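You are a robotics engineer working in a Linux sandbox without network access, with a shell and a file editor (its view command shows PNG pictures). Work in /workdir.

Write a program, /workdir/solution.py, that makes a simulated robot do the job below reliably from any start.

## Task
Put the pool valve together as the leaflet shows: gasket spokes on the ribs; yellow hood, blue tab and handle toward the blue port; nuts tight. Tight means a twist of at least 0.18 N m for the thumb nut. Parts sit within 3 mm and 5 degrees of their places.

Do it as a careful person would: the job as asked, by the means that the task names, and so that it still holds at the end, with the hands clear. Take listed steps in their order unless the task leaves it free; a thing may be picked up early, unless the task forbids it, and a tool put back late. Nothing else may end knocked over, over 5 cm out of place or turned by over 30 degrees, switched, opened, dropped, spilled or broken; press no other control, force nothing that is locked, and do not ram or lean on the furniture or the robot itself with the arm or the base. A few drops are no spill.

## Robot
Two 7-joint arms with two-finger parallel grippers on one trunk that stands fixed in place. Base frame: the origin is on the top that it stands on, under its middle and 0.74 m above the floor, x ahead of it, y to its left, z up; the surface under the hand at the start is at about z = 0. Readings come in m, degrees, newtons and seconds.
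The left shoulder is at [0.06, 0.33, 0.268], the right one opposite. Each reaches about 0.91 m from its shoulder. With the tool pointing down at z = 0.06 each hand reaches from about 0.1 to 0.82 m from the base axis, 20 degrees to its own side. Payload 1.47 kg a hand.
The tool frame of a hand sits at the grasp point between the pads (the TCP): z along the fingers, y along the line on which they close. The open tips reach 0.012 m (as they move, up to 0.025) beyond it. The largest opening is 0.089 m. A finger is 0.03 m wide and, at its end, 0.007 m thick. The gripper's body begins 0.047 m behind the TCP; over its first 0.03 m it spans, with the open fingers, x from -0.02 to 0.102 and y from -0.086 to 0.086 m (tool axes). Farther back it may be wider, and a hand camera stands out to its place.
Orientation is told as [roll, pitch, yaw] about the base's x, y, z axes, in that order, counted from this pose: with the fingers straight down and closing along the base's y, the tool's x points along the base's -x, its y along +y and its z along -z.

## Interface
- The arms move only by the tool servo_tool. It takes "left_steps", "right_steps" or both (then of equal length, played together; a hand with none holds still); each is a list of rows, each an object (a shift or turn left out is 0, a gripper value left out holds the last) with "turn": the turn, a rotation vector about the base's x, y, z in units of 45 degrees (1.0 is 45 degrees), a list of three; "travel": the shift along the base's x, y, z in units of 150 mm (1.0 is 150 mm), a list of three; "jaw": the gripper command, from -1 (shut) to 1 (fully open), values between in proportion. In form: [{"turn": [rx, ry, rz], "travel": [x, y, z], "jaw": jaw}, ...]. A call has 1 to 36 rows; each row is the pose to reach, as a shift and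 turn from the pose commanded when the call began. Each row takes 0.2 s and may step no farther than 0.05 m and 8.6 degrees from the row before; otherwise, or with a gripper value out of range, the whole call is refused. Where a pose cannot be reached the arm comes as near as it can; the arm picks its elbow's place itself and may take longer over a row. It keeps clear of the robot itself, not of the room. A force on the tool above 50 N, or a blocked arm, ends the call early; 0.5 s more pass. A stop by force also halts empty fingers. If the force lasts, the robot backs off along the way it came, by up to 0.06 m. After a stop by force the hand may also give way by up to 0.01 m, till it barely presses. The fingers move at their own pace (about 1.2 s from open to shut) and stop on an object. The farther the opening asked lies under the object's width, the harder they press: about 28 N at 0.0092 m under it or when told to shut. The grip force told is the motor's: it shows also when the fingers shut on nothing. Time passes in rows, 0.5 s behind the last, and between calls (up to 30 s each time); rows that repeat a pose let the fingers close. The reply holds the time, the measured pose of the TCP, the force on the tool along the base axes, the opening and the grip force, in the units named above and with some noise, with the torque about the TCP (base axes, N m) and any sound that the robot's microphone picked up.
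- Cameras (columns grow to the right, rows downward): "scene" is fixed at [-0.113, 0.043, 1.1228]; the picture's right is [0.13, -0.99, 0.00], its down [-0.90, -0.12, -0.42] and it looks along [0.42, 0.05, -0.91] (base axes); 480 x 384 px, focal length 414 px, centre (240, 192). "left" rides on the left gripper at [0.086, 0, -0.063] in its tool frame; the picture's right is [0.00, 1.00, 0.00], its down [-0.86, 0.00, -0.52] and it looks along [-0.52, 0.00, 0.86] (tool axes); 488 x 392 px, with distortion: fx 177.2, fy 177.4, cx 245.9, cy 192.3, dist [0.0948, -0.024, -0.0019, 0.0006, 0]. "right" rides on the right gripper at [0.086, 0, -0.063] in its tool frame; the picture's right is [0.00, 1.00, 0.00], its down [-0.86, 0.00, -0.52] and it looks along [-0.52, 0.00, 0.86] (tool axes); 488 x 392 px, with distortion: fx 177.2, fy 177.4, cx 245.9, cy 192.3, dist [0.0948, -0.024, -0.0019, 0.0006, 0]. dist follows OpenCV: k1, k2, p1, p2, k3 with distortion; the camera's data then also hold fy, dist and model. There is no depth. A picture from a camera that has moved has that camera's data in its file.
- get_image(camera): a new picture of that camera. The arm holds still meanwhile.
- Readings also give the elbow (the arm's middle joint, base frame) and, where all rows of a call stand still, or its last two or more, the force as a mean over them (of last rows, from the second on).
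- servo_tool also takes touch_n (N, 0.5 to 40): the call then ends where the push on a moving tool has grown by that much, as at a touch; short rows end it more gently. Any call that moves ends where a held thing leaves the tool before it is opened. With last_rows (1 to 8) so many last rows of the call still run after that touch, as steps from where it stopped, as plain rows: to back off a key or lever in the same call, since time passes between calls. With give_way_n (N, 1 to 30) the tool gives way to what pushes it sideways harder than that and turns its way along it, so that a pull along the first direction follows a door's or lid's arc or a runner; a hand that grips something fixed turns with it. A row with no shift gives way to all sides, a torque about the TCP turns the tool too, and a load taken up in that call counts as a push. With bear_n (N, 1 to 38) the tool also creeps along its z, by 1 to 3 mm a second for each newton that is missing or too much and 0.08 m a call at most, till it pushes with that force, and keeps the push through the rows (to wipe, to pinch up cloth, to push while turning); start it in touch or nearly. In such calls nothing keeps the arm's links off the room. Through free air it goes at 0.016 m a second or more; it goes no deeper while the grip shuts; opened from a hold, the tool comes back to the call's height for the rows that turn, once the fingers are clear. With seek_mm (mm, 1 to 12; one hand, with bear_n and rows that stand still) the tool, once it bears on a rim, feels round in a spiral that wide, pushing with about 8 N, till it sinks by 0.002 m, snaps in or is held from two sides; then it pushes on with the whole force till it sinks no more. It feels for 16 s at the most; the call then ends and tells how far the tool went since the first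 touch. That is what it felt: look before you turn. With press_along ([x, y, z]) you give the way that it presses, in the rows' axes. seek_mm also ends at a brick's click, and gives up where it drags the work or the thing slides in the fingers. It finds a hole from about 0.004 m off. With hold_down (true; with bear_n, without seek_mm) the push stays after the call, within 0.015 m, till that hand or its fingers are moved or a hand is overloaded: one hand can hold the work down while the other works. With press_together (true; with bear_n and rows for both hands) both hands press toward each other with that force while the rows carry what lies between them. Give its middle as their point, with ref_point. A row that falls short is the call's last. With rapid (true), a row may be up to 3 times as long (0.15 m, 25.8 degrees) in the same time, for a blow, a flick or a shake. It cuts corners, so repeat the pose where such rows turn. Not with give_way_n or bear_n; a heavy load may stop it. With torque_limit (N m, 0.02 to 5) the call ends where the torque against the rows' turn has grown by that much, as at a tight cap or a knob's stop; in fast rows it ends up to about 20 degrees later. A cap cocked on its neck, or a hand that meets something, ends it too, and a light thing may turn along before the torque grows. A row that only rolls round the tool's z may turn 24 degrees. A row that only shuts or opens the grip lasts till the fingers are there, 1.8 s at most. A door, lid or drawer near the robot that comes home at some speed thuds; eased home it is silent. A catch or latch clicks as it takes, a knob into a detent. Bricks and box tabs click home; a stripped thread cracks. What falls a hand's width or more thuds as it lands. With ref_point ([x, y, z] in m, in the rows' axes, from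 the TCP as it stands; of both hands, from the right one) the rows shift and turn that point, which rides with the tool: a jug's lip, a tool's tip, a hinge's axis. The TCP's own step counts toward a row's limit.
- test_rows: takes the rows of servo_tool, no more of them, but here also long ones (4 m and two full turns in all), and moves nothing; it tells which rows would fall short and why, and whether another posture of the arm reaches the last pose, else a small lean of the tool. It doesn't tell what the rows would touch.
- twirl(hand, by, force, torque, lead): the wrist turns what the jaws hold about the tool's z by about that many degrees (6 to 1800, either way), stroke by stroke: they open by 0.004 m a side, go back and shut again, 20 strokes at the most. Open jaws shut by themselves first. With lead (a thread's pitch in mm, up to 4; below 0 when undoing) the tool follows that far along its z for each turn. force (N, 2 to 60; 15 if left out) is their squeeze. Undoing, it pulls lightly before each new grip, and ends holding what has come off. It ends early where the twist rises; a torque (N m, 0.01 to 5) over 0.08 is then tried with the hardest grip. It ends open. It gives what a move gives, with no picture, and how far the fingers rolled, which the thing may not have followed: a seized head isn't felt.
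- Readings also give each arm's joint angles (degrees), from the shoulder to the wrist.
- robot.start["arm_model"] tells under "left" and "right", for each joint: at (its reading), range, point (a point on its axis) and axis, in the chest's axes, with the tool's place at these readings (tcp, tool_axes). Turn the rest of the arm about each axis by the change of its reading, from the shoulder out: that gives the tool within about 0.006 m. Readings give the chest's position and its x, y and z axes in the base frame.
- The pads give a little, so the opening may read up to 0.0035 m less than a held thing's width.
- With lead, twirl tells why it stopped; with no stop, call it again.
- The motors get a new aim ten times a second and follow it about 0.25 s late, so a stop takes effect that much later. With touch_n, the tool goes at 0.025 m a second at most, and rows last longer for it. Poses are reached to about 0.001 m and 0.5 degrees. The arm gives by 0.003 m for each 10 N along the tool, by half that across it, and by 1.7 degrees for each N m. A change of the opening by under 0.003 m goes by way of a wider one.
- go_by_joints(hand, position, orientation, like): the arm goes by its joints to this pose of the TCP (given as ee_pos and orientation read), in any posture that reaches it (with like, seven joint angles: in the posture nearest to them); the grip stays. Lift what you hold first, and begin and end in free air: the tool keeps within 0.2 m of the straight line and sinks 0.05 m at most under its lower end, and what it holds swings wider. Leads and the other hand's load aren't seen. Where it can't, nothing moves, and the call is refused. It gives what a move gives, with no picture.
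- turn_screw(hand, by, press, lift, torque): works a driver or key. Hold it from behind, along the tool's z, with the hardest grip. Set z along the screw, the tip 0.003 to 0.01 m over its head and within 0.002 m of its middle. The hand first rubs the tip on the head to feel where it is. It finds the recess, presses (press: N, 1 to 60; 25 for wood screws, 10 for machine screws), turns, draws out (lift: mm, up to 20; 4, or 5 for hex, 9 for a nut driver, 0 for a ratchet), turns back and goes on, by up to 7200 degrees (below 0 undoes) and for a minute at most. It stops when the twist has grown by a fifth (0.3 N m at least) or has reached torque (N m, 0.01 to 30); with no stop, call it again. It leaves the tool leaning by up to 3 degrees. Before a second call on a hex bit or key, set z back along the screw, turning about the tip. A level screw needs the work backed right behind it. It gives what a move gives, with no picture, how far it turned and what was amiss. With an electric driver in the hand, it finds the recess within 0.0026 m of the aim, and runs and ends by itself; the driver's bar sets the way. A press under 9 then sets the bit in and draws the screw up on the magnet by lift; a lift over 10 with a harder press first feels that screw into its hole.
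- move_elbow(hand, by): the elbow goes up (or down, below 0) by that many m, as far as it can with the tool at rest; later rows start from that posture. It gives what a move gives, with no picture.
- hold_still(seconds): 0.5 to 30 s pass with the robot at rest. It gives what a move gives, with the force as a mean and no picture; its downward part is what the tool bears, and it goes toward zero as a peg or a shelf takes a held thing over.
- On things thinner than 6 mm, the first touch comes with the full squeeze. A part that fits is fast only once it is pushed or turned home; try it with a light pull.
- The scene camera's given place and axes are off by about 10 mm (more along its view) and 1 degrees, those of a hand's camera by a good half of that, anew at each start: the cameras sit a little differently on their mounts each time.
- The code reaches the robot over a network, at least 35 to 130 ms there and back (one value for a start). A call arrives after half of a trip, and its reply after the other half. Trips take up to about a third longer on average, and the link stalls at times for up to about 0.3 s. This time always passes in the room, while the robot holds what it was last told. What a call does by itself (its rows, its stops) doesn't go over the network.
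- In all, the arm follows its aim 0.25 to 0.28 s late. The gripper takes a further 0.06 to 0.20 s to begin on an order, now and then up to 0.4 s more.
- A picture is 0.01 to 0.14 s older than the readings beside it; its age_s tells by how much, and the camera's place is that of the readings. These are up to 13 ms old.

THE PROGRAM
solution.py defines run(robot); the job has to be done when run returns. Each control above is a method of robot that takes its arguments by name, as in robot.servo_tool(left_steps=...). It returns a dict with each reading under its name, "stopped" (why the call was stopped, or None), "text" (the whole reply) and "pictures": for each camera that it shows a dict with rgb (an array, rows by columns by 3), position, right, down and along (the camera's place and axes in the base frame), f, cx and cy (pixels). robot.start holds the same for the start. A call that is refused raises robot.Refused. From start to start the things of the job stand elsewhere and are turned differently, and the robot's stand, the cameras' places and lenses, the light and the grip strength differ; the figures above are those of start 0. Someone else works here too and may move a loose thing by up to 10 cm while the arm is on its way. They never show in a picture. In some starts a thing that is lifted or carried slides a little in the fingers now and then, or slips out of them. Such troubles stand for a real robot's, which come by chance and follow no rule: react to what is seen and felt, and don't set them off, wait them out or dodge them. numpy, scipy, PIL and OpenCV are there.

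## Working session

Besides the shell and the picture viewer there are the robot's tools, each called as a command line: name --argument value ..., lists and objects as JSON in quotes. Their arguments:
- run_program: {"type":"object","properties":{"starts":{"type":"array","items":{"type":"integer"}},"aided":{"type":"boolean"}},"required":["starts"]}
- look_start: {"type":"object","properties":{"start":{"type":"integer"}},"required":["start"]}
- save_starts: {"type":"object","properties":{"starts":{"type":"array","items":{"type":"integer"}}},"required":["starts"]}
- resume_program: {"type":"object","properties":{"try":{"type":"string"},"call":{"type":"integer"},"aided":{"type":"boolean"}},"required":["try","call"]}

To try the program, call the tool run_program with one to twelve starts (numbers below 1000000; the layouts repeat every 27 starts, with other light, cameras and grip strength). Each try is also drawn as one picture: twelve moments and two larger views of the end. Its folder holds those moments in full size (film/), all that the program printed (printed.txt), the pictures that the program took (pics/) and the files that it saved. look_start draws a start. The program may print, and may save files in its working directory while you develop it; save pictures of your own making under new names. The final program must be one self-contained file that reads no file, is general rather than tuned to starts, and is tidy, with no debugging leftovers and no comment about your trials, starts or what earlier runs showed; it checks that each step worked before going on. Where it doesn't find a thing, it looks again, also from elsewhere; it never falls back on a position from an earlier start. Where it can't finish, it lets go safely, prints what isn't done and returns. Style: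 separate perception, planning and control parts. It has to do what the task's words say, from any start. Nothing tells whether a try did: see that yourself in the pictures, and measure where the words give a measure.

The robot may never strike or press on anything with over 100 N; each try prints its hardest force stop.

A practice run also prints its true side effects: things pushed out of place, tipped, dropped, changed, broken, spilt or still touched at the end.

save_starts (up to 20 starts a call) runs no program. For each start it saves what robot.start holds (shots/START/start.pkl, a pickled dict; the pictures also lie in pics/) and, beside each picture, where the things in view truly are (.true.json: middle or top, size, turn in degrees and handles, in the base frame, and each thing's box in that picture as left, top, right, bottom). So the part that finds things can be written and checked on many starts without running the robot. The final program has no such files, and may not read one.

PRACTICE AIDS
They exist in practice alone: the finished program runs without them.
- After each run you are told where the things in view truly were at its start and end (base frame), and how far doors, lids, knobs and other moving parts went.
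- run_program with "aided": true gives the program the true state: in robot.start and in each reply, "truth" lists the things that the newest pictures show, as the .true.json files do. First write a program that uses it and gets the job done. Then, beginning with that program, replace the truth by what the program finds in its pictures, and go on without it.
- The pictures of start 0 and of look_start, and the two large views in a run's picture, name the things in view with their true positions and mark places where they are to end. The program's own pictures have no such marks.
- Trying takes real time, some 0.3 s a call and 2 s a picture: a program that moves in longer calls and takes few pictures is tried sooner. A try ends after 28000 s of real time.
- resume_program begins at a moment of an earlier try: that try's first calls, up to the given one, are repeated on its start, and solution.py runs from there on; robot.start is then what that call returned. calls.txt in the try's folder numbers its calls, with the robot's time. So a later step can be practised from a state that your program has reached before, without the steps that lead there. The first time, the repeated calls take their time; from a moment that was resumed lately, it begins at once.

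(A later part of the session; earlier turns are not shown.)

run_program --starts '[4,5,10,11,17,20]' --aided true

```text
start 4: the program ran to its end; ended at 635 s after 325 calls; force stops 0; side effects: none; picture: runs/022_start4/film.png
truly, at the start (base frame, m): spoked gasket middle [0.524, 0.625, 0.004], turned -18.0 degrees; valve rotor middle [0.392, 0.405, 0.053], turned 172.0 degrees; thrust washer middle [0.399, 0.53, 0.003], turned -70.0 degrees; valve spring middle [0.091, 0.43, 0.012], turned -18.0 degrees; valve cover middle [0.185, -0.007, 0.021], turned -63.0 degrees; valve handle middle [0.472, 0.215, 0.013], turned 108.0 degrees; handle pin middle [0.37, -0.038, 0.018], turned -120.0 degrees; thumb nut middle [0.29, -0.267, 0.009], turned -41.0 degrees; thumb nut middle [0.144, -0.192, 0.009], turned 107.0 degrees; thumb nut middle [0.32, -0.188, 0.009], turned 40.0 degrees; thumb nut middle [0.248, -0.168, 0.009], turned 127.0 degrees; gasket rest middle [0.29, 0.46, 0.006], turned -90.0 degrees; handle rest middle [0.43, 0.076, 0.017], turned -90.0 degrees; pin holder middle [0.37, -0.038, 0.009], turned -120.0 degrees; rotor rest middle [0.29, 0.61, 0.011], turned -90.0 degrees; leaflet middle [0.606, 0.254, 0.133], turned -84.0 degrees
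truly, at the end (base frame, m): valve rotor middle [0.291, 0.25, 0.097], turned -90.0 degrees; valve cover middle [0.29, 0.242, 0.106], turned -90.0 degrees; valve handle middle [0.472, 0.215, 0.013], turned 108.0 degrees; handle pin middle [0.37, -0.038, 0.018], turned -120.0 degrees; thumb nut middle [0.29, -0.267, 0.009], turned -41.0 degrees; thumb nut middle [0.343, 0.303, 0.106], turned 4.0 degrees; thumb nut middle [0.237, 0.303, 0.101], turned -13.0 degrees; thumb nut middle [0.343, 0.197, 0.101], turned 147.0 degrees; gasket rest middle [0.29, 0.46, 0.006], turned -90.0 degrees; leaflet middle [0.606, 0.254, 0.133], turned -84.0 degrees; pin holder middle [0.37, -0.038, 0.009], turned -120.0 degrees; handle rest middle [0.43, 0.076, 0.017], turned -90.0 degrees; rotor rest middle [0.29, 0.61, 0.011], turned -90.0 degrees
Stopped: row 2 steps farther than a row can; nothing moved. Not fitted: nut, nut, handle, pin.
END clock 635 real 1105

start 5: the program ran to its end; ended at 839 s after 411 calls; force stops 0; side effects: none; picture: runs/022_start5/film.png
truly, at the start (base frame, m): spoked gasket middle [0.388, 0.387, 0.007], turned -84.0 degrees; valve rotor middle [0.154, 0.617, 0.054], turned 177.0 degrees; thrust washer middle [0.332, 0.399, 0.003], turned 76.0 degrees; valve spring middle [0.429, 0.548, 0.012], turned 90.0 degrees; valve cover middle [0.22, -0.018, 0.021], turned -85.0 degrees; valve handle middle [0.387, 0.128, 0.013], turned 141.0 degrees; handle pin middle [0.452, -0.113, 0.018], turned -104.0 degrees; thumb nut middle [0.074, -0.228, 0.009], turned -8.0 degrees; thumb nut middle [0.223, -0.338, 0.009], turned 129.0 degrees; thumb nut middle [0.461, -0.176, 0.009], turned 97.0 degrees; thumb nut middle [0.06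, -0.131, 0.009], turned -70.0 degrees; leaflet middle [0.578, 0.192, 0.133], turned -91.0 degrees; handle rest middle [0.38, 0.026, 0.017], turned -90.0 degrees; pin holder middle [0.452, -0.113, 0.009], turned -104.0 degrees; gasket rest middle [0.24, 0.41, 0.006], turned -90.0 degrees
truly, at the end (base frame, m): valve rotor middle [0.24, 0.2, 0.097], turned -90.0 degrees; valve cover middle [0.24, 0.192, 0.106], turned -90.0 degrees; valve handle middle [0.387, 0.128, 0.013], turned 141.0 degrees; handle pin middle [0.452, -0.113, 0.018], turned -104.0 degrees; thumb nut middle [0.074, -0.228, 0.009], turned -8.0 degrees; thumb nut middle [0.223, -0.338, 0.009], turned 129.0 degrees; thumb nut middle [0.461, -0.176, 0.009], turned 97.0 degrees; thumb nut middle [0.293, 0.147, 0.101], turned -69.0 degrees; pin holder middle [0.452, -0.113, 0.009], turned -104.0 degrees; gasket rest middle [0.24, 0.41, 0.006], turned -90.0 degrees; rotor rest middle [0.132, 0.549, 0.011], turned -90.0 degrees; handle rest middle [0.38, 0.026, 0.017], turned -90.0 degrees
Setback: there is no way to take the nut as it seems to lie.
Setback: there is no way to take the nut as it seems to lie.
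Setback: the fingers missed the nut.
Setback: the nut is not where it was seen.

                                                         ^^^^^^^^^^^^^^^^^^^^^^^^^^^^^^^^^^
SystemError: step too long

END clock 839 real 1283

start 10: the program ran to its end; ended at 972 s after 457 calls; force stops 0; side effects: none; picture: runs/022_start10/film.png
truly, at the start (base frame, m): spoked gasket middle [0.428, 0.125, 0.004], turned -171.0 degrees; valve rotor middle [0.091, 0.195, 0.052], turned -105.0 degrees; thrust washer middle [0.48, 0.278, 0.003], turned -77.0 degrees; valve spring middle [0.185, 0.047, 0.012], turned -61.0 degrees; valve cover middle [0.253, -0.258, 0.021], turned 79.0 degrees; valve handle middle [0.453, -0.301, 0.013], turned 175.0 degrees; handle pin middle [0.421, -0.383, 0.018], turned -94.0 degrees; thumb nut middle [0.496, -0.377, 0.009], turned 47.0 degrees; thumb nut middle [0.337, -0.45, 0.009], turned -56.0 degrees; thumb nut middle [0.204, -0.471, 0.009], turned -152.0 degrees; thumb nut middle [0.434, -0.489, 0.009], turned -100.0 degrees; leaflet middle [0.639, -0.037, 0.133], turned -92.0 degrees; gasket rest middle [0.29, 0.16, 0.006], turned -90.0 degrees; handle rest middle [0.43, -0.224, 0.017], turned -90.0 degrees
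truly, at the end (base frame, m): valve rotor middle [0.289, -0.05, 0.097], turned -86.0 degrees; valve cover middle [0.289, -0.058, 0.106], turned -90.0 degrees; valve handle middle [0.453, -0.301, 0.013], turned 175.0 degrees; handle pin middle [0.421, -0.383, 0.018], turned -94.0 degrees; thumb nut middle [0.343, -0.103, 0.101], turned 55.0 degrees; thumb nut middle [0.237, 0.003, 0.101], turned 19.0 degrees; thumb nut middle [0.343, 0.003, 0.101], turned -93.0 degrees; thumb nut middle [0.237, -0.103, 0.107], turned 27.0 degrees; pin holder middle [0.421, -0.383, 0.009], turned -94.0 degrees; handle rest middle [0.43, -0.224, 0.017], turned -90.0 degrees; gasket rest middle [0.29, 0.16, 0.006], turned -90.0 degrees; rotor rest middle [0.164, 0.214, 0.011], turned -73.0 degrees
Setback: the left arm has no clear way.
Setback: the left arm has no clear way.
Setback: the fingers missed the washer.
Stopped: row 2 steps farther than a row can; nothing moved. Not fitted: nut, handle, pin.
END clock 972 real 1687

start 11: the program ran to its end; ended at 590 s after 308 calls; force stops 0; side effects: none; picture: runs/022_start11/film.png
truly, at the start (base frame, m): spoked gasket middle [0.395, -0.008, 0.01], turned -5.0 degrees; valve rotor middle [0.231, 0.211, 0.052], turned -49.0 degrees; thrust washer middle [0.427, -0.164, 0.003], turned 11.0 degrees; valve spring middle [0.182, -0.068, 0.012], turned 92.0 degrees; valve cover middle [0.074, -0.488, 0.021], turned 176.0 degrees; valve handle middle [0.45, -0.256, 0.022], turned -148.0 degrees; handle pin middle [0.392, -0.525, 0.018], turned -81.0 degrees; thumb nut middle [0.19, -0.362, 0.009], turned -84.0 degrees; thumb nut middle [0.107, -0.627, 0.009], turned 57.0 degrees; thumb nut middle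 [0.485, -0.39, 0.009], turned 161.0 degrees; thumb nut middle [0.299, -0.453, 0.009], turned 40.0 degrees; handle rest middle [0.43, -0.424, 0.017], turned -90.0 degrees; gasket rest middle [0.29, -0.04, 0.006], turned -90.0 degrees; pin holder middle [0.392, -0.525, 0.009], turned -81.0 degrees; rotor rest middle [0.165, 0.137, 0.011], turned -114.0 degrees
truly, at the end (base frame, m): spoked gasket middle [0.291, -0.25, 0.054], turned -30.0 degrees; valve rotor middle [0.291, -0.25, 0.097], turned -90.0 degrees; thrust washer middle [0.29, -0.249, 0.081], turned 12.0 degrees; valve spring middle [0.291, -0.251, 0.096], turned 89.0 degrees; valve cover middle [0.29, -0.258, 0.106], turned -90.0 degrees; valve handle middle [0.45, -0.256, 0.022], turned -148.0 degrees; handle pin middle [0.392, -0.525, 0.018], turned -81.0 degrees; thumb nut middle [0.237, -0.197, 0.101], turned -19.0 degrees; thumb nut middle [0.107, -0.627, 0.009], turned 57.0 degrees; thumb nut middle [0.343, -0.197, 0.106], turned 81.0 degrees; thumb nut middle [0.343, -0.303, 0.101], turned 43.0 degrees; gasket rest middle [0.29, -0.04, 0.006], turned -90.0 degrees; handle rest middle [0.43, -0.424, 0.017], turned -90.0 degrees; leaflet middle [0.631, -0.246, 0.133], turned -93.0 degrees; pin holder middle [0.392, -0.525, 0.009], turned -81.0 degrees; rotor rest middle [0.165, 0.137, 0.011], turned -114.0 degrees
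Stopped: row 2 steps farther than a row can; nothing moved. Not fitted: nut, nut, handle, pin.
END clock 590 real 1038

start 17: the program ran to its end; ended at 945 s after 461 calls; force stops 0; side effects: none; picture: runs/022_start17/film.png
truly, at the start (base frame, m): spoked gasket middle [0.489, 0.346, 0.004], turned 0.0 degrees; valve rotor middle [0.261, 0.579, 0.052], turned -146.0 degrees; thrust washer middle [0.473, 0.513, 0.003], turned 67.0 degrees; valve spring middle [0.49, 0.19, 0.012], turned -68.0 degrees; valve cover middle [0.288, -0.043, 0.021], turned 74.0 degrees; valve handle middle [0.559, 0.049, 0.013], turned 93.0 degrees; handle pin middle [0.556, -0.15, 0.018], turned -69.0 degrees; thumb nut middle [0.217, 0.189, 0.009], turned -170.0 degrees; thumb nut middle [0.158, -0.252, 0.009], turned 103.0 degrees; thumb nut middle [0.484, 0.105, 0.009], turned 68.0 degrees; thumb nut middle [0.567, -0.069, 0.009], turned 167.0 degrees; leaflet middle [0.682, 0.189, 0.133], turned -89.0 degrees; gasket rest middle [0.34, 0.41, 0.006], turned -90.0 degrees; handle rest middle [0.48, 0.026, 0.017], turned -90.0 degrees; pin holder middle [0.556, -0.15, 0.009], turned -69.0 degrees
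truly, at the end (base frame, m): valve rotor middle [0.341, 0.2, 0.097], turned -89.0 degrees; valve cover middle [0.341, 0.192, 0.106], turned -90.0 degrees; valve handle middle [0.342, 0.154, 0.123], turned -89.0 degrees; handle pin middle [0.336, 0.2, 0.138], turned -88.0 degrees; thumb nut middle [0.287, 0.253, 0.101], turned -176.0 degrees; thumb nut middle [0.287, 0.147, 0.101], turned 127.0 degrees; thumb nut middle [0.393, 0.147, 0.101], turned 58.0 degrees; thumb nut middle [0.393, 0.253, 0.101], turned -157.0 degrees; rotor rest middle [0.36, 0.6, 0.011], turned -68.0 degrees; gasket rest middle [0.34, 0.41, 0.006], turned -90.0 degrees; handle rest middle [0.48, 0.026, 0.017], turned -90.0 degrees; leaflet middle [0.682, 0.189, 0.133], turned -89.0 degrees
Setback: the handle slipped out of the fingers.
The valve is assembled.
END clock 945 real 1526

start 20: the program ran to its end; ended at 581 s after 352 calls; force stops 0; side effects: none; picture: runs/022_start20/film.png
truly, at the start (base frame, m): spoked gasket middle [0.444, 0.313, 0.004], turned -89.0 degrees; valve rotor middle [0.227, 0.399, 0.052], turned -169.0 degrees; thrust washer middle [0.238, 0.253, 0.003], turned 125.0 degrees; valve spring middle [0.464, 0.43, 0.012], turned -68.0 degrees; valve cover middle [0.211, 0.037, 0.021], turned 65.0 degrees; valve handle middle [0.643, -0.171, 0.013], turned 123.0 degrees; handle pin middle [0.512, -0.093, 0.018], turned -111.0 degrees; thumb nut middle [0.413, -0.082, 0.009], turned 63.0 degrees; thumb nut middle [0.399, -0.307, 0.009], turned 147.0 degrees; thumb nut middle [0.274, -0.161, 0.009], turned -128.0 degrees; leaflet middle [0.634, 0.227, 0.133], turned -88.0 degrees; pin holder middle [0.512, -0.093, 0.009], turned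 -111.0 degrees; handle rest middle [0.48, 0.026, 0.017], turned -90.0 degrees; gasket rest middle [0.34, 0.41, 0.006], turned -90.0 degrees; rotor rest middle [0.34, 0.56, 0.011], turned -90.0 degrees
truly, at the end (base frame, m): valve rotor middle [0.34, 0.201, 0.097], turned -90.0 degrees; thrust washer middle [0.238, 0.253, 0.003], turned 125.0 degrees; valve spring middle [0.464, 0.43, 0.012], turned -68.0 degrees; valve cover middle [0.211, 0.037, 0.021], turned 65.0 degrees; valve handle middle [0.643, -0.171, 0.013], turned 123.0 degrees; handle pin middle [0.512, -0.093, 0.018], turned -111.0 degrees; thumb nut middle [0.413, -0.082, 0.009], turned 63.0 degrees; thumb nut middle [0.399, -0.307, 0.009], turned 147.0 degrees; thumb nut middle [0.274, -0.161, 0.009], turned -128.0 degrees; thumb nut middle [0.13, -0.221, 0.009], turned -55.0 degrees; handle rest middle [0.48, 0.026, 0.017], turned -90.0 degrees; pin holder middle [0.512, -0.093, 0.009], turned -111.0 degrees; rotor rest middle [0.34, 0.56, 0.011], turned -90.0 degrees; leaflet middle [0.656, 0.227, 0.133], turned -92.0 degrees; gasket rest middle [0.34, 0.41, 0.006], turned -90.0 degrees
Setback: there is no way to take the washer as it seems to lie.
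Setback: there is no way to take the washer as it seems to lie.
Setback: there is no way to take the washer as it seems to lie.

                                                         ^^^^^^^^^^^^^^^^^^^^^^^^^^^^^^^^^^
SystemError: step too long

END clock 581 real 892
```

```bash
cd /workdir && ls && wc -l src/*.py && cat dev/show.sh && ls tries 2>/dev/null | tail -20
```

```text
dev
pics
runs
shots
solution.py
src
start0
   220 src/a_geometry.py
   126 src/b_models.py
   210 src/c_view.py
   237 src/d_search.py
   138 src/e_scene.py
   186 src/f_reach.py
   291 src/g_plan.py
   119 src/h_arm.py
   225 src/i_workplace.py
   305 src/j_job.py
  2057 total
#!/bin/bash
# show.sh RUN [from-pattern] : the notes, shortened
f=$(ls -d /workdir/runs/$1*/ | tail -1)notes.txt
sed -n "/${2:-STEP}/,\$p" $f | grep -v "picture\|stock\| call .*changed by as much" | sed -E 's/stopped in row [0-9]+ \([a-z]+ hand\): //; s/the force on the tool changed by as much as was asked/TOUCH/; s/; the commanded pose.*(got|one)//; s/ +/ /g; s/\[ /[/g; s/ None//' | grep -v "${3:-zzzz}" | cut -c1-${W:-230}
```

```bash
cd /workdir && cat src/h_arm.py src/i_workplace.py
```

```text
# ======================================================================================
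# Control: one arm
# ======================================================================================


class Setback(Exception):
    """A step went wrong in a way that a fresh look and another try may mend."""


def spaced(start, waypoints, speed):
    """Poses for the rows of a move through waypoints, gentle at both ends; speed is in m/s."""
    poses = [start] + list(waypoints)
    costs = [max(np.linalg.norm(b.p - a.p) / (0.2 * speed), np.linalg.norm(turn_between(a.R, b.R)) / 8.2, 1e-6)
             for a, b in zip(poses, poses[1:])]
    marks = np.r_[0, np.cumsum(costs)]
    paces = np.ones(int(np.ceil(marks[-1])) + (marks[-1] > 2))
    paces[[0, -1]] = 0.5
    times = np.minimum(np.cumsum(paces) / paces.sum() * marks[-1], marks[-1])
    p, R = stack(poses)
    places = np.stack([np.interp(times, marks, axis) for axis in p.T], 1)
    return [Pose(*pose) for pose in zip(places, Slerp(marks, Rotation.from_matrix(R))(times).as_matrix())]


class Arm:
    """One arm with its gripper and camera, its latest readings and what it holds."""

    def __init__(self, robot, side):
        self.robot, self.side, self.camera, self.jaw = robot, side, Camera(), 1.0
        chest = Pose(robot.start["chest position"], np.array(robot.start["chest axes"]).T)
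        self.linkage = Linkage(robot.start["arm_model"][side], chest)
        self.outward = np.sign(self.linkage.shoulder[1])
        self.held, self.grip, self.shortfalls = None, None, []
        self.read(robot.start)

    def read(self, reply):
        reading = {name[len(self.side) + 1:]: value for name, value in reply.items() if name.startswith(self.side + "_")}
        self.tool = Pose(reading["ee_pos"], Rotation.from_euler("xyz", reading["orientation"], True).as_matrix() @ DOWN)
        self.gap, self.joints = max(reading["finger_gap"], 0.0), np.array(reading["joint angles"])
        self.force = np.array(reading.get("mean force", reading["contact_force"]))
        self.torque, self.stopped, self.text = np.array(reading["torque"]), reply["stopped"], reply["text"]
        if self.held:
            self.held.pose = self.tool @ self.grip.tool.inv
            if self.gap < max(0.5 * self.grip.width, self.grip.width - 0.009) or reading["gripper_force"] < 5:
                thing, self.held = self.held, None
                thing.astray = True
                raise Setback(f"the {thing.kind.name} slipped out of the fingers")
        return not self.stopped

    def play(self, poses, **options):
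        """Runs rows to these poses, counted from where the tool is; False if something stopped them."""
        origin = self.tool
        while poses:
            turns = np.array([turn_between(origin.R, pose.R) for pose in poses[:36]])
            count = int(np.cumprod(np.linalg.norm(turns, axis=1) < 170).sum())
            rows = [{"travel": ((pose.p - origin.p) / 0.15).tolist(), "turn": (turn / 45).tolist(), "jaw": self.jaw}
                    for pose, turn in zip(poses[:count], turns)]
            if not self.read(self.robot.servo_tool(**{self.side + "_steps": rows}, **options)):
                return False
            origin, poses = poses[count - 1], poses[count:]
            if poses and self.tool.apart(origin)[0] > 0.01:
                return False
        return True

    def move(self, *waypoints, speed=0.2, **options):
        return self.play(spaced(self.tool, waypoints, speed), **options)

    def roll(self, degrees, place, gap, **options):
        """Sets the fingers, then rolls the upright tool clockwise while it goes to a place; False if stopped."""
        self.aim_fingers(gap)
        rows = [{"travel": (share * (place - self.tool.p) / 0.15).tolist(), "turn": [0, 0, -share * degrees / 45],
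                 "jaw": self.jaw} for share in np.linspace(0, 1, int(abs(degrees) / 23) + 2).tolist()]
        return self.read(self.robot.servo_tool(**{self.side + "_steps": rows}, **options))

    def settle(self, pose, way=Z):
        """Corrects what is left of the way to a pose; an error along `way` counts less."""
        for _ in range(4):
            off = pose.p - self.tool.p
            if np.linalg.norm(off - 0.5 * (off @ way) * way) > 0.7 * MM or self.tool.apart(pose)[1] > 0.5:
                self.move(pose, speed=0.05)
        note("  settled", self.tool.p - pose.p, turn_between(pose.R, self.tool.R))

    def go_by_joints(self, pose, joints):
        angles = Rotation.from_matrix(pose.R @ DOWN).as_euler("xyz", True)
        try:
            return self.read(self.robot.go_by_joints(
                hand=self.side, position=pose.p.tolist(), orientation=angles.tolist(), like=joints.tolist()))
        except self.robot.Refused:
            return False

    def aim_fingers(self, gap):
        """Sets the opening that the fingers take during the next rows."""
        self.jaw = float(np.clip(2 * gap / FULL_GAP - 1, -1, 1))

    def set_fingers(self, gap):
        self.aim_fingers(gap)
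        return self.play([self.tool])

    def clasp(self, thing, grip):
        """Shuts the fingers on a thing, which they centre between them; False if it is not there."""
        self.set_fingers(0.0)
        note("  clasp", thing.kind.name, self.gap, grip.width, self.force)
        if not -4.5 * MM < self.gap - grip.width < 1.8 * MM:
            return False
        holds = thing.pose.inv @ self.tool
        self.held = thing
        self.grip = Grip(holds @ Pose(Y * holds.inv(grip.point)[1]), grip.point, grip.width, grip.opening, clearance=-MM)
        return True

    def let_go(self):
        self.held = None
        self.set_fingers(self.grip.opening)

    def rest(self, seconds=0.5):
        self.read(self.robot.hold_still(seconds=seconds))

    def look(self):
        self.rest()
        return View(self.robot.get_image(camera=self.side)["pictures"][self.side], self.camera, self.tool, self.gap)

# ======================================================================================
# Control: both arms, and looking about
# ======================================================================================


class Unfinished(Exception):
    """The job cannot go on."""


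class Workplace:
    """Moves the arms among the things, and keeps the scene up to date."""

    def __init__(self, robot):
        self.robot = robot
        self.arms = [Arm(robot, side) for side in ("left", "right")]
        self.scene = Scene([arm.linkage.shoulder for arm in self.arms])

    def other(self, arm):
        return self.arms[arm is self.arms[0]]

    def station(self, arm, heading):
        """A pose high on a circle round the arm's base, looking back toward it; the upper arm stands nearly upright."""
        heading *= arm.outward
        return facing((*(arm.linkage.shoulder[:2] + polar(0.4, heading)), 0.3), heading + 180, 5)

    def over_table(self, pose):
        return self.scene.table.inside((pose @ CAMERA).p) > 0.12

    def parking(self, arm):
        poses = [self.station(arm, heading) for heading in (55, 40, 22, 5, -12)]
        return next(filter(self.over_table, poses), poses[-1])

    def obstacles(self, arm, *without):
        """What an arm has to keep clear of, apart from the other arm's moving links."""
        own, other = (upright(*each.linkage.shoulder[:2]) for each in (arm, self.other(arm)))
        return self.scene.solids(*without) + self.scene.walls + [(OWN_COLUMN, own), (OTHER_COLUMN, other)]

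    def planner(self, arm, *without):
        """A planner for one arm, with the other one parked."""
        other = self.other(arm)
        parked = self.parking(other)
        cloud = arm_cloud(other.linkage, other.linkage.solve([parked])[0][0], parked, FULL_GAP)
        return Planner(arm.linkage, self.obstacles(arm, *without) + [cloud], self.scene.table, arm.shortfalls)

    def routes(self, thing, seat):
        return Routes({arm: self.planner(arm, thing) for arm in self.arms}, thing, seat)

    def travel(self, arm, goal, alone=True):
        """Swings a hand to a pose in free air; if it is to work alone, the other arm parks first."""
        other = self.other(arm)
        if alone:
            self.park(other)
        obstacles = self.obstacles(arm, arm.held) + [arm_cloud(other.linkage, other.joints, other.tool, other.gap)]
        load = arm.grip.tool.inv(arm.held.kind.shape.corners[::3]) if arm.held else np.zeros((0, 3))
        gap = arm.gap if arm.held else max(arm.gap, (arm.jaw + 1) / 2 * FULL_GAP)
        plan = swing(arm.linkage, arm.tool, goal, gap, load, obstacles, RESTS_TOP)
        if plan is None or goal.tilt < 110 or hand_clearances([goal], gap, obstacles)[0] < 0:
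            arm.shortfalls.append(goal)
            raise Setback(f"the {arm.side} arm has no clear way")
        way, joints = plan
        if arm.linkage.posture_gap(arm.joints, joints[0]) > 1 and not arm.held:
            arm.move(way[0])
            if arm.go_by_joints(way[-2].shifted(Z * max(0, 0.25 - way[-2].p[2])), joints[1]):
                way = way[-2:]
        arm.move(*way, speed=0.24)
        note("travel", arm.side, goal, np.round(arm.tool.apart(goal), 4), arm.joints.round(), joints[1].round(), arm.stopped)
        shift, turn = arm.tool.apart(goal)
        if shift > 0.008 or turn > 4:
            arm.shortfalls.append(goal)
            raise Setback(f"the {arm.side} arm did not get to its pose")

    def park(self, arm):
        if arm.tool.apart(self.parking(arm))[0] > 0.03:
            self.travel(arm, self.parking(arm), alone=False)

    def look_from(self, arm, poses):
        """A list with the view from the easiest of some poses; empty if the arm gets to none."""
        pose = self.planner(arm).best_look(poses)
        if pose is None:
            return []
        arm.aim_fingers(FULL_GAP)
        try:
            self.travel(arm, pose)
        except Setback:
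            return []
        return [arm.look()]

    def sweep(self):
        """Views of the whole table; each hand goes outward only as far as it has seen the table reach."""
        views = []
        for arm in sorted(self.arms, key=lambda arm: arm.outward * arm.tool.p[1]):
            own = [View(self.robot.start["pictures"][arm.side], arm.camera, arm.tool, arm.gap)]
            for heading in (-30, 5, 40):
                if heading < 0 or self.over_table(self.station(arm, heading)):
                    with suppress(Setback):
                        self.travel(arm, self.station(arm, heading), alone=False)
                    own.append(arm.look())
                    arm.camera.find_mount(own)
                    arm.camera.learn_tint(own)
                    self.scene.table = Table(views + own, self.scene.solids())
            views += own
            with suppress(Setback):
                self.park(arm)
        self.scene.fence_in()
        return views

    def circle(self, arm, centre):
        """Near views of a place from four sides."""
        out = centre - arm.linkage.shoulder
        heading, views = np.degrees(np.arctan2(out[1], out[0])) + 180, []
        for turn, pitch in ((135, 0), (45, -15), (-45, 10), (-135, 25))[::int(arm.outward)]:
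            views += self.look_from(arm, [aimed_at(centre, 0.19, heading + turn * share, tip)
                                          for share in (1, 1.15) for tip in (pitch, 15, 30)])
        return views

    def look_over(self, place, distance):
        """Views of a place from two sides, by the nearer arm if it can get there."""
        for arm in sorted(self.arms, key=lambda arm: np.linalg.norm(place - arm.linkage.shoulder)):
            out = place - arm.linkage.shoulder
            heading, views = np.degrees(np.arctan2(out[1], out[0])) + 180, []
            for side in (-1, 1):
                views += self.look_from(arm, [aimed_at(place, distance, heading + side * turn, pitch)
                                              for pitch in (10, -10, 25) for turn in (60, 30, 100)])
            if views:
                return views
        return []

    def find(self, name, near=()):
        """Looks for a missing thing round the places `near`, then round the valve, all over the table and on the valve."""
        scene, kind, best = self.scene, KINDS[name], (FAINT, None)
        low, high = scene.table.span
        spread = [np.array([x, y, 0.0]) for x in (0.45, 0.2) for y in np.linspace(low + 0.2, high - 0.2, 5)]
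        known = [*near, *(body.pose.p for body in scene.all("body"))]
        spread.sort(key=lambda place: np.linalg.norm(place - known[0]) if known else 0)
        for place in known + spread + [body.middle for body in scene.all("body")]:
            views = self.look_over(np.array([*place[:2], 0.06 * scene.over_valve(place)]), 0.26)
            rating, pose = max(scene.sightings(views, kind, place), key=by_score, default=(0, None))
            note("find", name, place, rating, pose)
            if rating > 0.7 * FAINT:
                thing = Thing(kind, pose)
                closer = self.look_over(thing.middle, 0.16 + kind.shape.radius / 2) if rating < kind.sure else []
                if closer:
                    rating = scene.track(thing, *closer) * scene.trust(kind, thing.pose)
                best = max(best, (rating, thing), key=by_score)
            if best[0] > kind.sure:
                break
        if best[1] is None:
            raise Unfinished(f"the {name} is nowhere to be seen")
        scene.things.append(best[1])

    def survey(self):
        """Finds the valve body, sets the cameras right by it, and finds the parts."""
        scene, views = self.scene, self.sweep()
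        scene.take_stock(views, ("leaflet", "body"))
        for name in scene.missing(("leaflet", "body")):
            self.find(name)
        centre = scene.one("body").pose((0, 0, 0.07))
        close = [view for arm in self.arms[::-1] for view in self.circle(arm, centre)]
        note("calibrated", scene.calibrate(close), scene.one("body").pose)
        views += close
        scene.refit_leaflet(views)
        scene.table = Table(views, scene.solids())
        scene.take_stock(views)

    def close_in(self, arm, thing, grip):
        """Looks at a thing from beside and from over its grip; False if it turns out to lie otherwise than supposed."""
        over = drawn_back(thing.pose @ grip.tool, HOVER)
        j7 = arm.linkage.solve([over])[0][0, 6]
        views = self.look_from(arm, [over @ upright(0, 0, -0.01, -turn * np.sign(j7 + 1e-6))
                                     for turn in (80, 55, -80, -55) if abs(abs(j7) - turn) < 165])
        arm.aim_fingers(FULL_GAP)
        self.travel(arm, over)
        if self.scene.track(thing, *views, arm.look()) < FAINT:
            thing.astray = True
            raise Setback(f"the {thing.kind.name} is not where it was seen")
        shift, turn = over.apart(drawn_back(thing.pose @ grip.tool, HOVER))
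        return shift < 0.015 and turn < 10 and np.isfinite(self.planner(arm, thing).pick_costs(thing, [grip])[0])

    def regard(self, arm, *helpers, way=-Z):
        """Corrects by a look how the held thing sits in the fingers, where it may have slid or swung.

        One view tells a small thing's distance poorly, so its shift is taken to lie mostly along `way`.
        Gives the share of the edges that were found.
        """
        thing, across = arm.held, unit(np.cross(arm.tool.R[:, 1], way))
        axes = np.c_[across, arm.tool.R[:, 1], np.cross(across, arm.tool.R[:, 1])]
        finder = self.scene.finder([looker.look() for looker in (arm, *helpers)], thing)
        shape, pivot = thing.kind.shape, thing.pose(arm.grip.point)
        pose, support = fit(shape, thing.pose, finder.views, stiffness((0.5, 0.3, 2, 0.7, 2, 0.7), axes), finder.screens, THOROUGH)
        guesses = [thing.pose.shifted(-slide * MM * Z).turned(rotation(axes[:, 1], swing), pivot)
                   for slide, swing in ((0, 0), (5, 0), (10, 0), (2, -10), (2, 10))]
        slid, firmer = max((fit(shape, guess, finder.views, stiffness((4, 0.3, 4, 1, 8, 1), axes), finder.screens, THOROUGH)
                            for guess in guesses), key=lambda result: result[1])
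        note("  before", thing.kind.name, thing.pose, fit(shape, thing.pose, finder.views, stiffness((0.01,) * 6), finder.screens, (0.8,))[1])
        note("  regard", thing.kind.name, pose, support, (pose.p - thing.pose.p) @ axes * 1e3, turn_between(thing.pose.R, pose.R) @ axes)
        note("   loose", thing.kind.name, slid, firmer, (slid.p - thing.pose.p) @ axes * 1e3, turn_between(thing.pose.R, slid.R) @ axes)
        pose = slid if firmer > 1.2 * support else pose
        if shape.small and not helpers:
            sight = unit(pose(shape.middle) - finder.views[0].eye.p)
            weighted = (sight @ axes * (16, 16, 1)) @ axes.T
            pose = pose.shifted(sight * (weighted @ (pivot - pose(arm.grip.point))) / (weighted @ sight))
        note("   final", thing.kind.name, pose)
        thing.pose = pose
        arm.grip.tool = thing.pose.inv @ arm.tool
        return max(support, firmer)

    def judge(self, views, thing, seat, *limits):
        """Whether the views show a part on its seat; if not, notes where it seems to be."""
        rating, pose = self.scene.finder(views, thing).sight(thing.kind, thing.pose, stiffness((2, 2, 3, 2, 2, 5)), THOROUGH)
        note("INSPECT", thing.kind.name, rating, pose, np.multiply(seat.miss(pose), (1e3, 1)), len(views))
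        good = rating > FAINT and seat.fits(pose, *limits)
        if not good and len(views) > 1:
            thing.pose = thing.kind.canonical(pose)
        return good

    def inspect(self, arm, thing, seat):
        """Whether a part sits on its seat; where the first look leaves doubt, a second one decides."""
        arm.set_fingers(FULL_GAP)
        views = [arm.look()]
        if self.judge(views, thing, seat, 0.003, 2.5):
            return True
        views += self.look_from(arm, [facing((*seat.pose.p[:2], 0.2), arm.tool.yaw + 180 + turn)
                                      for turn in (90, -90, 60, -60, 130, -130)])
        return self.judge(views, thing, seat)
```

```bash
cd /workdir && cat src/j_job.py
```

```text
# ======================================================================================
# Control: the job
# ======================================================================================

THREAD_PITCH = 0.001
NUT_TORQUE, LEAST_TORQUE = 0.28, 0.22
HEADROOM = 0.025
VALVE_TOP = 0.155
MOST_TURNS = 30


def twist_reached(reason):
    """The twist that a twirl has put on, by the reason that it gives for stopping."""
    slipping = re.search(r"at about ([\d.]+) N m", reason or "")
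    return NUT_TORQUE if "torque asked" in (reason or "") else float(slipping[1]) if slipping else 0.0


class Fitter:
    """Takes the parts one by one and fits them to the valve.

    It is `shaken` after a setback, and the valve is `jolted` after an insertion that did not succeed.
    """

    def __init__(self, robot):
        self.robot, self.place = robot, Workplace(robot)
        self.scene, self.arms, self.seats = self.place.scene, self.place.arms, []
        self.shaken = self.jolted = False

    def grasp(self, arm, thing, grip):
        """Brings the fingers in from over a grip, and shuts them."""
        goal, thing.views = thing.pose @ grip.tool, []
        if arm.tool.apart(drawn_back(goal, HOVER))[0] > 0.025:
            raise Setback(f"the {thing.kind.name} is not in front of the fingers")
        arm.aim_fingers(grip.opening)
        arm.move(drawn_back(goal, HOVER - 0.01), speed=0.01)
        if arm.move(drawn_back(goal, 0.012), touch_n=4):
            arm.settle(drawn_back(goal, 0.012))
            arm.move(goal, touch_n=4)
        note("  at grip", (arm.tool.p - goal.p) * 1e3, arm.stopped)
        if arm.tool.apart(goal)[0] > grip.spare or not arm.clasp(thing, grip):
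            thing.misses.append(goal)
            arm.set_fingers(max(grip.opening, arm.gap + 0.004))
            arm.move(drawn_back(arm.tool, HOVER), speed=0.08)
            raise Setback(f"the fingers missed the {thing.kind.name}")

    def part_for(self, seat):
        name = seat.kind.name
        if not self.scene.loose(name):
            self.place.find(name)
        return min(self.scene.loose(name), key=lambda thing: np.linalg.norm(thing.middle - seat.pose.p))

    def fetch(self, part, seat):
        """Takes up the part for a seat, or first what lies on top of it."""
        thing = (self.scene.riders(part) + [part])[0]
        routes = self.place.routes(thing, seat if thing is part else None)
        pick = routes.best_pick({arm: np.linalg.norm(thing.middle - arm.tool.p) / 2 for arm in self.arms})
        if pick is None:
            thing.astray = True
            raise Setback(f"there is no way to take the {thing.kind.name} as it seems to lie")
        arm, grip = pick
        ready = self.place.close_in(arm, thing, grip)
        if thing is part and seat.fits(part.pose):
            self.confirm(arm, part, seat)
        elif ready:
            self.grasp(arm, thing, grip)

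    def lift(self, arm, seat):
        """Takes the held thing clear of what it lay on, or back out of its seat."""
        thing = arm.held
        if seat and seat.engages(thing.pose):
            out = ((seat.goals[0].p + seat.back - thing.pose.p) @ seat.way) * seat.way
            arm.move(arm.tool.shifted(out), touch_n=15)
        clear = (VALVE_TOP if self.scene.over_valve(thing.middle) else RESTS_TOP) + HEADROOM
        rise = clear - thing.corners[:, 2].min()
        if rise > 0.005:
            arm.move(arm.tool.shifted(Z * min(0.01, rise / 2)), arm.tool.shifted(rise * Z), speed=0.08)

    def withdraw(self, arm, height):
        arm.move(arm.tool.shifted(Z * max(0.03, height - arm.tool.p[2])), speed=0.1)

    def hand_over(self, giver, leg):
        thing, taker = giver.held, self.place.other(giver)
        self.place.travel(giver, leg.goal @ giver.grip.tool)
        self.place.regard(giver)
        taker.aim_fingers(FULL_GAP)
        self.place.travel(taker, drawn_back(thing.pose @ leg.taken.tool, HOVER), alone=False)
        self.place.regard(giver, taker)
        self.grasp(taker, thing, leg.taken)
        giver.let_go()
        giver.move(drawn_back(giver.tool, HOVER), speed=0.1)

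    def set_down(self, arm, goal):
        self.place.travel(arm, goal.shifted((RESTS_TOP + HEADROOM) * Z) @ arm.grip.tool)
        self.place.regard(arm)
        arm.move(goal @ arm.grip.tool, touch_n=4)
        thing = arm.held
        arm.let_go()
        thing.pose, thing.doubts = thing.kind.canonical(thing.pose), min(thing.doubts, 1)
        self.withdraw(arm, 0.12)

    def line_up(self, arm, seat, goal):
        """Brings the held part to the start of its way in."""
        start = goal.shifted(seat.back)
        self.place.travel(arm, start.shifted(HEADROOM * Z) @ arm.grip.tool)
        if self.place.regard(arm, way=seat.way) < 0.27 and not arm.held.doubts:
            arm.held.doubts = 2
            raise Setback(f"the {seat.kind.name} is not held as planned")
        arm.move(start @ arm.grip.tool, speed=0.05)
        arm.settle(start @ arm.grip.tool, seat.way)

    def insert(self, arm, seat, goal):
        """Pushes the held part home; where it catches, looks whether it slid and feels for the way."""
        along = seat.way.tolist()

        def left():
            note("  insert", (arm.held.pose.p - goal.p) * 1e3, turn_between(goal.R, arm.held.pose.R), arm.force, arm.stopped)
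            return (goal.p - arm.held.pose.p) @ seat.way

        def look():
            self.place.regard(arm, way=seat.way)

        def seek():
            arm.play([arm.tool], bear_n=8, seek_mm=4, press_along=along)

        def twist():
            widest = 90 * MM / seat.kind.shape.radius * 2
            turns = widest * np.sin(np.linspace(0, 2 * np.pi, 25))
            arm.play([arm.tool.turned(rotation(seat.way, turn), arm.held.pose.p) for turn in turns], bear_n=5, press_along=along)

        def start_over(higher):
            start = goal.shifted(seat.back + higher * MM * Z) @ arm.grip.tool
            arm.move(arm.tool.shifted(((start.p - arm.tool.p) @ seat.way) * seat.way), start, speed=0.03)
            arm.settle(start, seat.way)

        remedies = [look, seek, twist, seek] if seat.kind.period == 360 else [look, seek]
        if seat.kind.name == "pin":
            remedies = [partial(start_over, higher) for higher in (2, -2, 4, -4, 6)]
        for remedy in [None] + remedies:
            if remedy:
                remedy()
            if left() >= 2.5 * MM:
                arm.move(arm.tool.shifted(seat.way * (left() + 0.002)), speed=left() / 4, touch_n=3)
            if left() < 2.5 * MM:
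                return
        arm.held.doubts += 1
        raise Setback(f"the {seat.kind.name} did not go in")

    def push_home(self, arm, seat):
        """Pushes the pin up to its head with the side of the shut fingers."""
        pad, level = 0.0148, np.sign(arm.tool.R[:, 0] @ seat.way) * seat.way
        flush = Pose(seat.pose((0, 0, PIN.corners[:, 2].min() - pad)) + (tip_reach(0) - 0.005) * Z, np.c_[level, np.cross(-Z, level), -Z])
        arm.set_fingers(0.032)
        arm.move(arm.tool.shifted(-0.025 * seat.way), speed=0.05)
        arm.move(flush.shifted(-0.012 * seat.way), speed=0.05)
        arm.set_fingers(0.0)
        arm.move(flush.shifted(0.003 * seat.way), touch_n=4)
        note("  pushed", (arm.tool.p - flush.p) * 1e3, arm.force, arm.gap, arm.stopped)
        arm.move(arm.tool.shifted(-0.008 * seat.way), speed=0.05)

    def tighten(self, nut, seat):
        """Runs a nut down its stud in long light strokes and twirls it tight; gives the arm that did it."""
        place = seat.pose((0, 0, 0.03))
        tools = [facing(place, yaw) for yaw in range(0, 360, 30)]
        costs = {arm: self.place.planner(arm, nut).costs(tools, 0.04, HOVER * Z) for arm in self.arms}
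        arm = min(self.arms, key=lambda arm: costs[arm].min() + np.linalg.norm(place - arm.tool.p))
        tool = tools[costs[arm].argmin()]
        arm.aim_fingers(0.04)
        self.place.travel(arm, drawn_back(tool, 0.04))
        nut.astray = True
        if not arm.move(tool, touch_n=4):
            raise Setback("the fingers met something beside a nut")
        arm.settle(tool)
        for _ in range(8):
            arm.roll(-165 - arm.joints[6], place + THREAD_PITCH / 2 * Z, 0.033)
            free = arm.roll(340, place - THREAD_PITCH / 2 * Z, 0.0215, torque_limit=0.1)
            note("  stroke", arm.tool, arm.gap, arm.force, arm.joints.round())
            if arm.gap < 0.0225:
                raise Setback("there is no nut on the stud")
            if not free:
                break
        for _ in range(4):
            reply = self.robot.twirl(hand=arm.side, by=900, force=15, torque=NUT_TORQUE, lead=THREAD_PITCH / MM)
            arm.read(reply)
            arm.aim_fingers(arm.gap)
            note("  twirl", arm.tool, reply["fingers rolled"], reply["strokes"], arm.stopped, arm.gap)
            if twist_reached(arm.stopped) >= LEAST_TORQUE and arm.gap > 0.028:
                nut.astray, nut.pose = False, seat.pose
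                self.withdraw(arm, 0.17)
                return arm
        raise Setback("a nut did not become tight")

    def confirm(self, arm, part, seat):
        """Finishes a part that lies on its seat, and checks it there."""
        if seat.kind.name == "nut":
            arm = self.tighten(part, seat)
        if not self.place.inspect(arm, part, seat):
            raise Setback(f"the {seat.kind.name} does not sit right")
        seat.part, part.placed, self.jolted = part, True, False

    def carry_on(self, arm, seat):
        """Takes the held thing one leg further."""
        thing = arm.held
        own_seat = seat if thing.kind is seat.kind else None
        self.lift(arm, own_seat)
        leg = self.place.routes(thing, own_seat).next_leg(arm, arm.grip)
        if leg is None:
            raise Unfinished(f"the {thing.kind.name} cannot be brought to its place")
        if leg.taken:
            self.hand_over(arm, leg)
        elif not leg.seat:
            self.set_down(arm, leg.goal)
        else:
            self.line_up(arm, seat, leg.goal)
            self.jolted = True
            self.insert(arm, seat, leg.goal)
            if seat.kind.name == "spring":
                arm.settle(leg.goal.shifted(MM * Z) @ arm.grip.tool)
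            arm.let_go()
            if seat.kind.name == "pin":
                self.push_home(arm, seat)
            self.withdraw(arm, 0.17 if seat.kind.name == "nut" else 0.195)
            thing.pose = Pose(seat.pose.p, leg.goal.R)
            self.confirm(arm, thing, seat)

    def recover(self):
        """After a setback: frees the empty hands, and looks for what has gone astray."""
        for arm in self.arms:
            if not arm.held and arm.tool.p[2] < 0.18:
                arm.set_fingers(min(arm.gap + 0.01, FULL_GAP))
                self.withdraw(arm, 0.2)
        for thing in [thing for thing in self.scene.things if thing.astray]:
            self.scene.forget(thing)
            self.place.find(thing.kind.name, [thing.middle])
        self.shaken = False

    def review(self, seat):
        """Checks that a failed insertion has left the part before it on its seat."""
        self.jolted = False
        views = self.place.look_over(seat.pose.p, 0.17)
        if views and not self.place.judge(views, seat.part, seat):
            seat.part.placed, seat.part = False, None

    def advance(self, seat):
        """Does the next thing toward filling a seat."""
        holder = next((arm for arm in self.arms if arm.held), None)
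        before = self.seats[self.seats.index(seat) - 1]
        if self.shaken:
            self.recover()
        elif holder:
            self.carry_on(holder, seat)
        elif self.jolted and before.part and seat.kind.name in ("cover", "pin"):
            self.review(before)
        else:
            part = self.part_for(seat)
            if seat.kind.name == "nut" and seat.engages(part.pose) and part.pose.tilt < 20:
                self.confirm(None, part, seat)
            else:
                self.fetch(part, seat)

    def unfilled(self):
        return [seat for seat in self.seats if not seat.part]

    def assemble(self):
        self.place.survey()
        self.seats = seats_on(self.scene.one("body").pose)
        while self.unfilled():
            seat = self.unfilled()[0]
            seat.turns += 1
            if seat.turns > MOST_TURNS:
                raise Unfinished(f"too many setbacks with the {seat.kind.name}")
            try:
                self.advance(seat)
            except Setback as setback:
                print(f"Setback: {setback}.")
                note("SETBACK", setback)
                self.shaken = True

    def leave(self):
        """Puts down what a hand still holds, and takes both hands clear."""
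        for arm in self.arms:
            try:
                if arm.held:
                    self.lift(arm, None)
                    leg = self.place.routes(arm.held, None).next_leg(arm, arm.grip)
                    if leg:
                        self.set_down(arm, leg.goal)
                    else:
                        arm.move(arm.tool.shifted(-Z * arm.held.corners[:, 2].min()), touch_n=4)
                        arm.let_go()
                if arm.tool.p[2] < 0.28:
                    self.withdraw(arm, 0.3)
            except Setback as setback:
                print(f"Setback: {setback}.")


def run(robot):
    fitter = Fitter(robot)
    try:
        fitter.assemble()
        print("The valve is assembled.")
    except (Unfinished, Setback, robot.Refused) as reason:
        names = [seat.kind.name for seat in fitter.unfilled()] or ["any part"]
        print(f"Stopped: {reason}. Not fitted: {', '.join(names)}.")
    fitter.leave()
```

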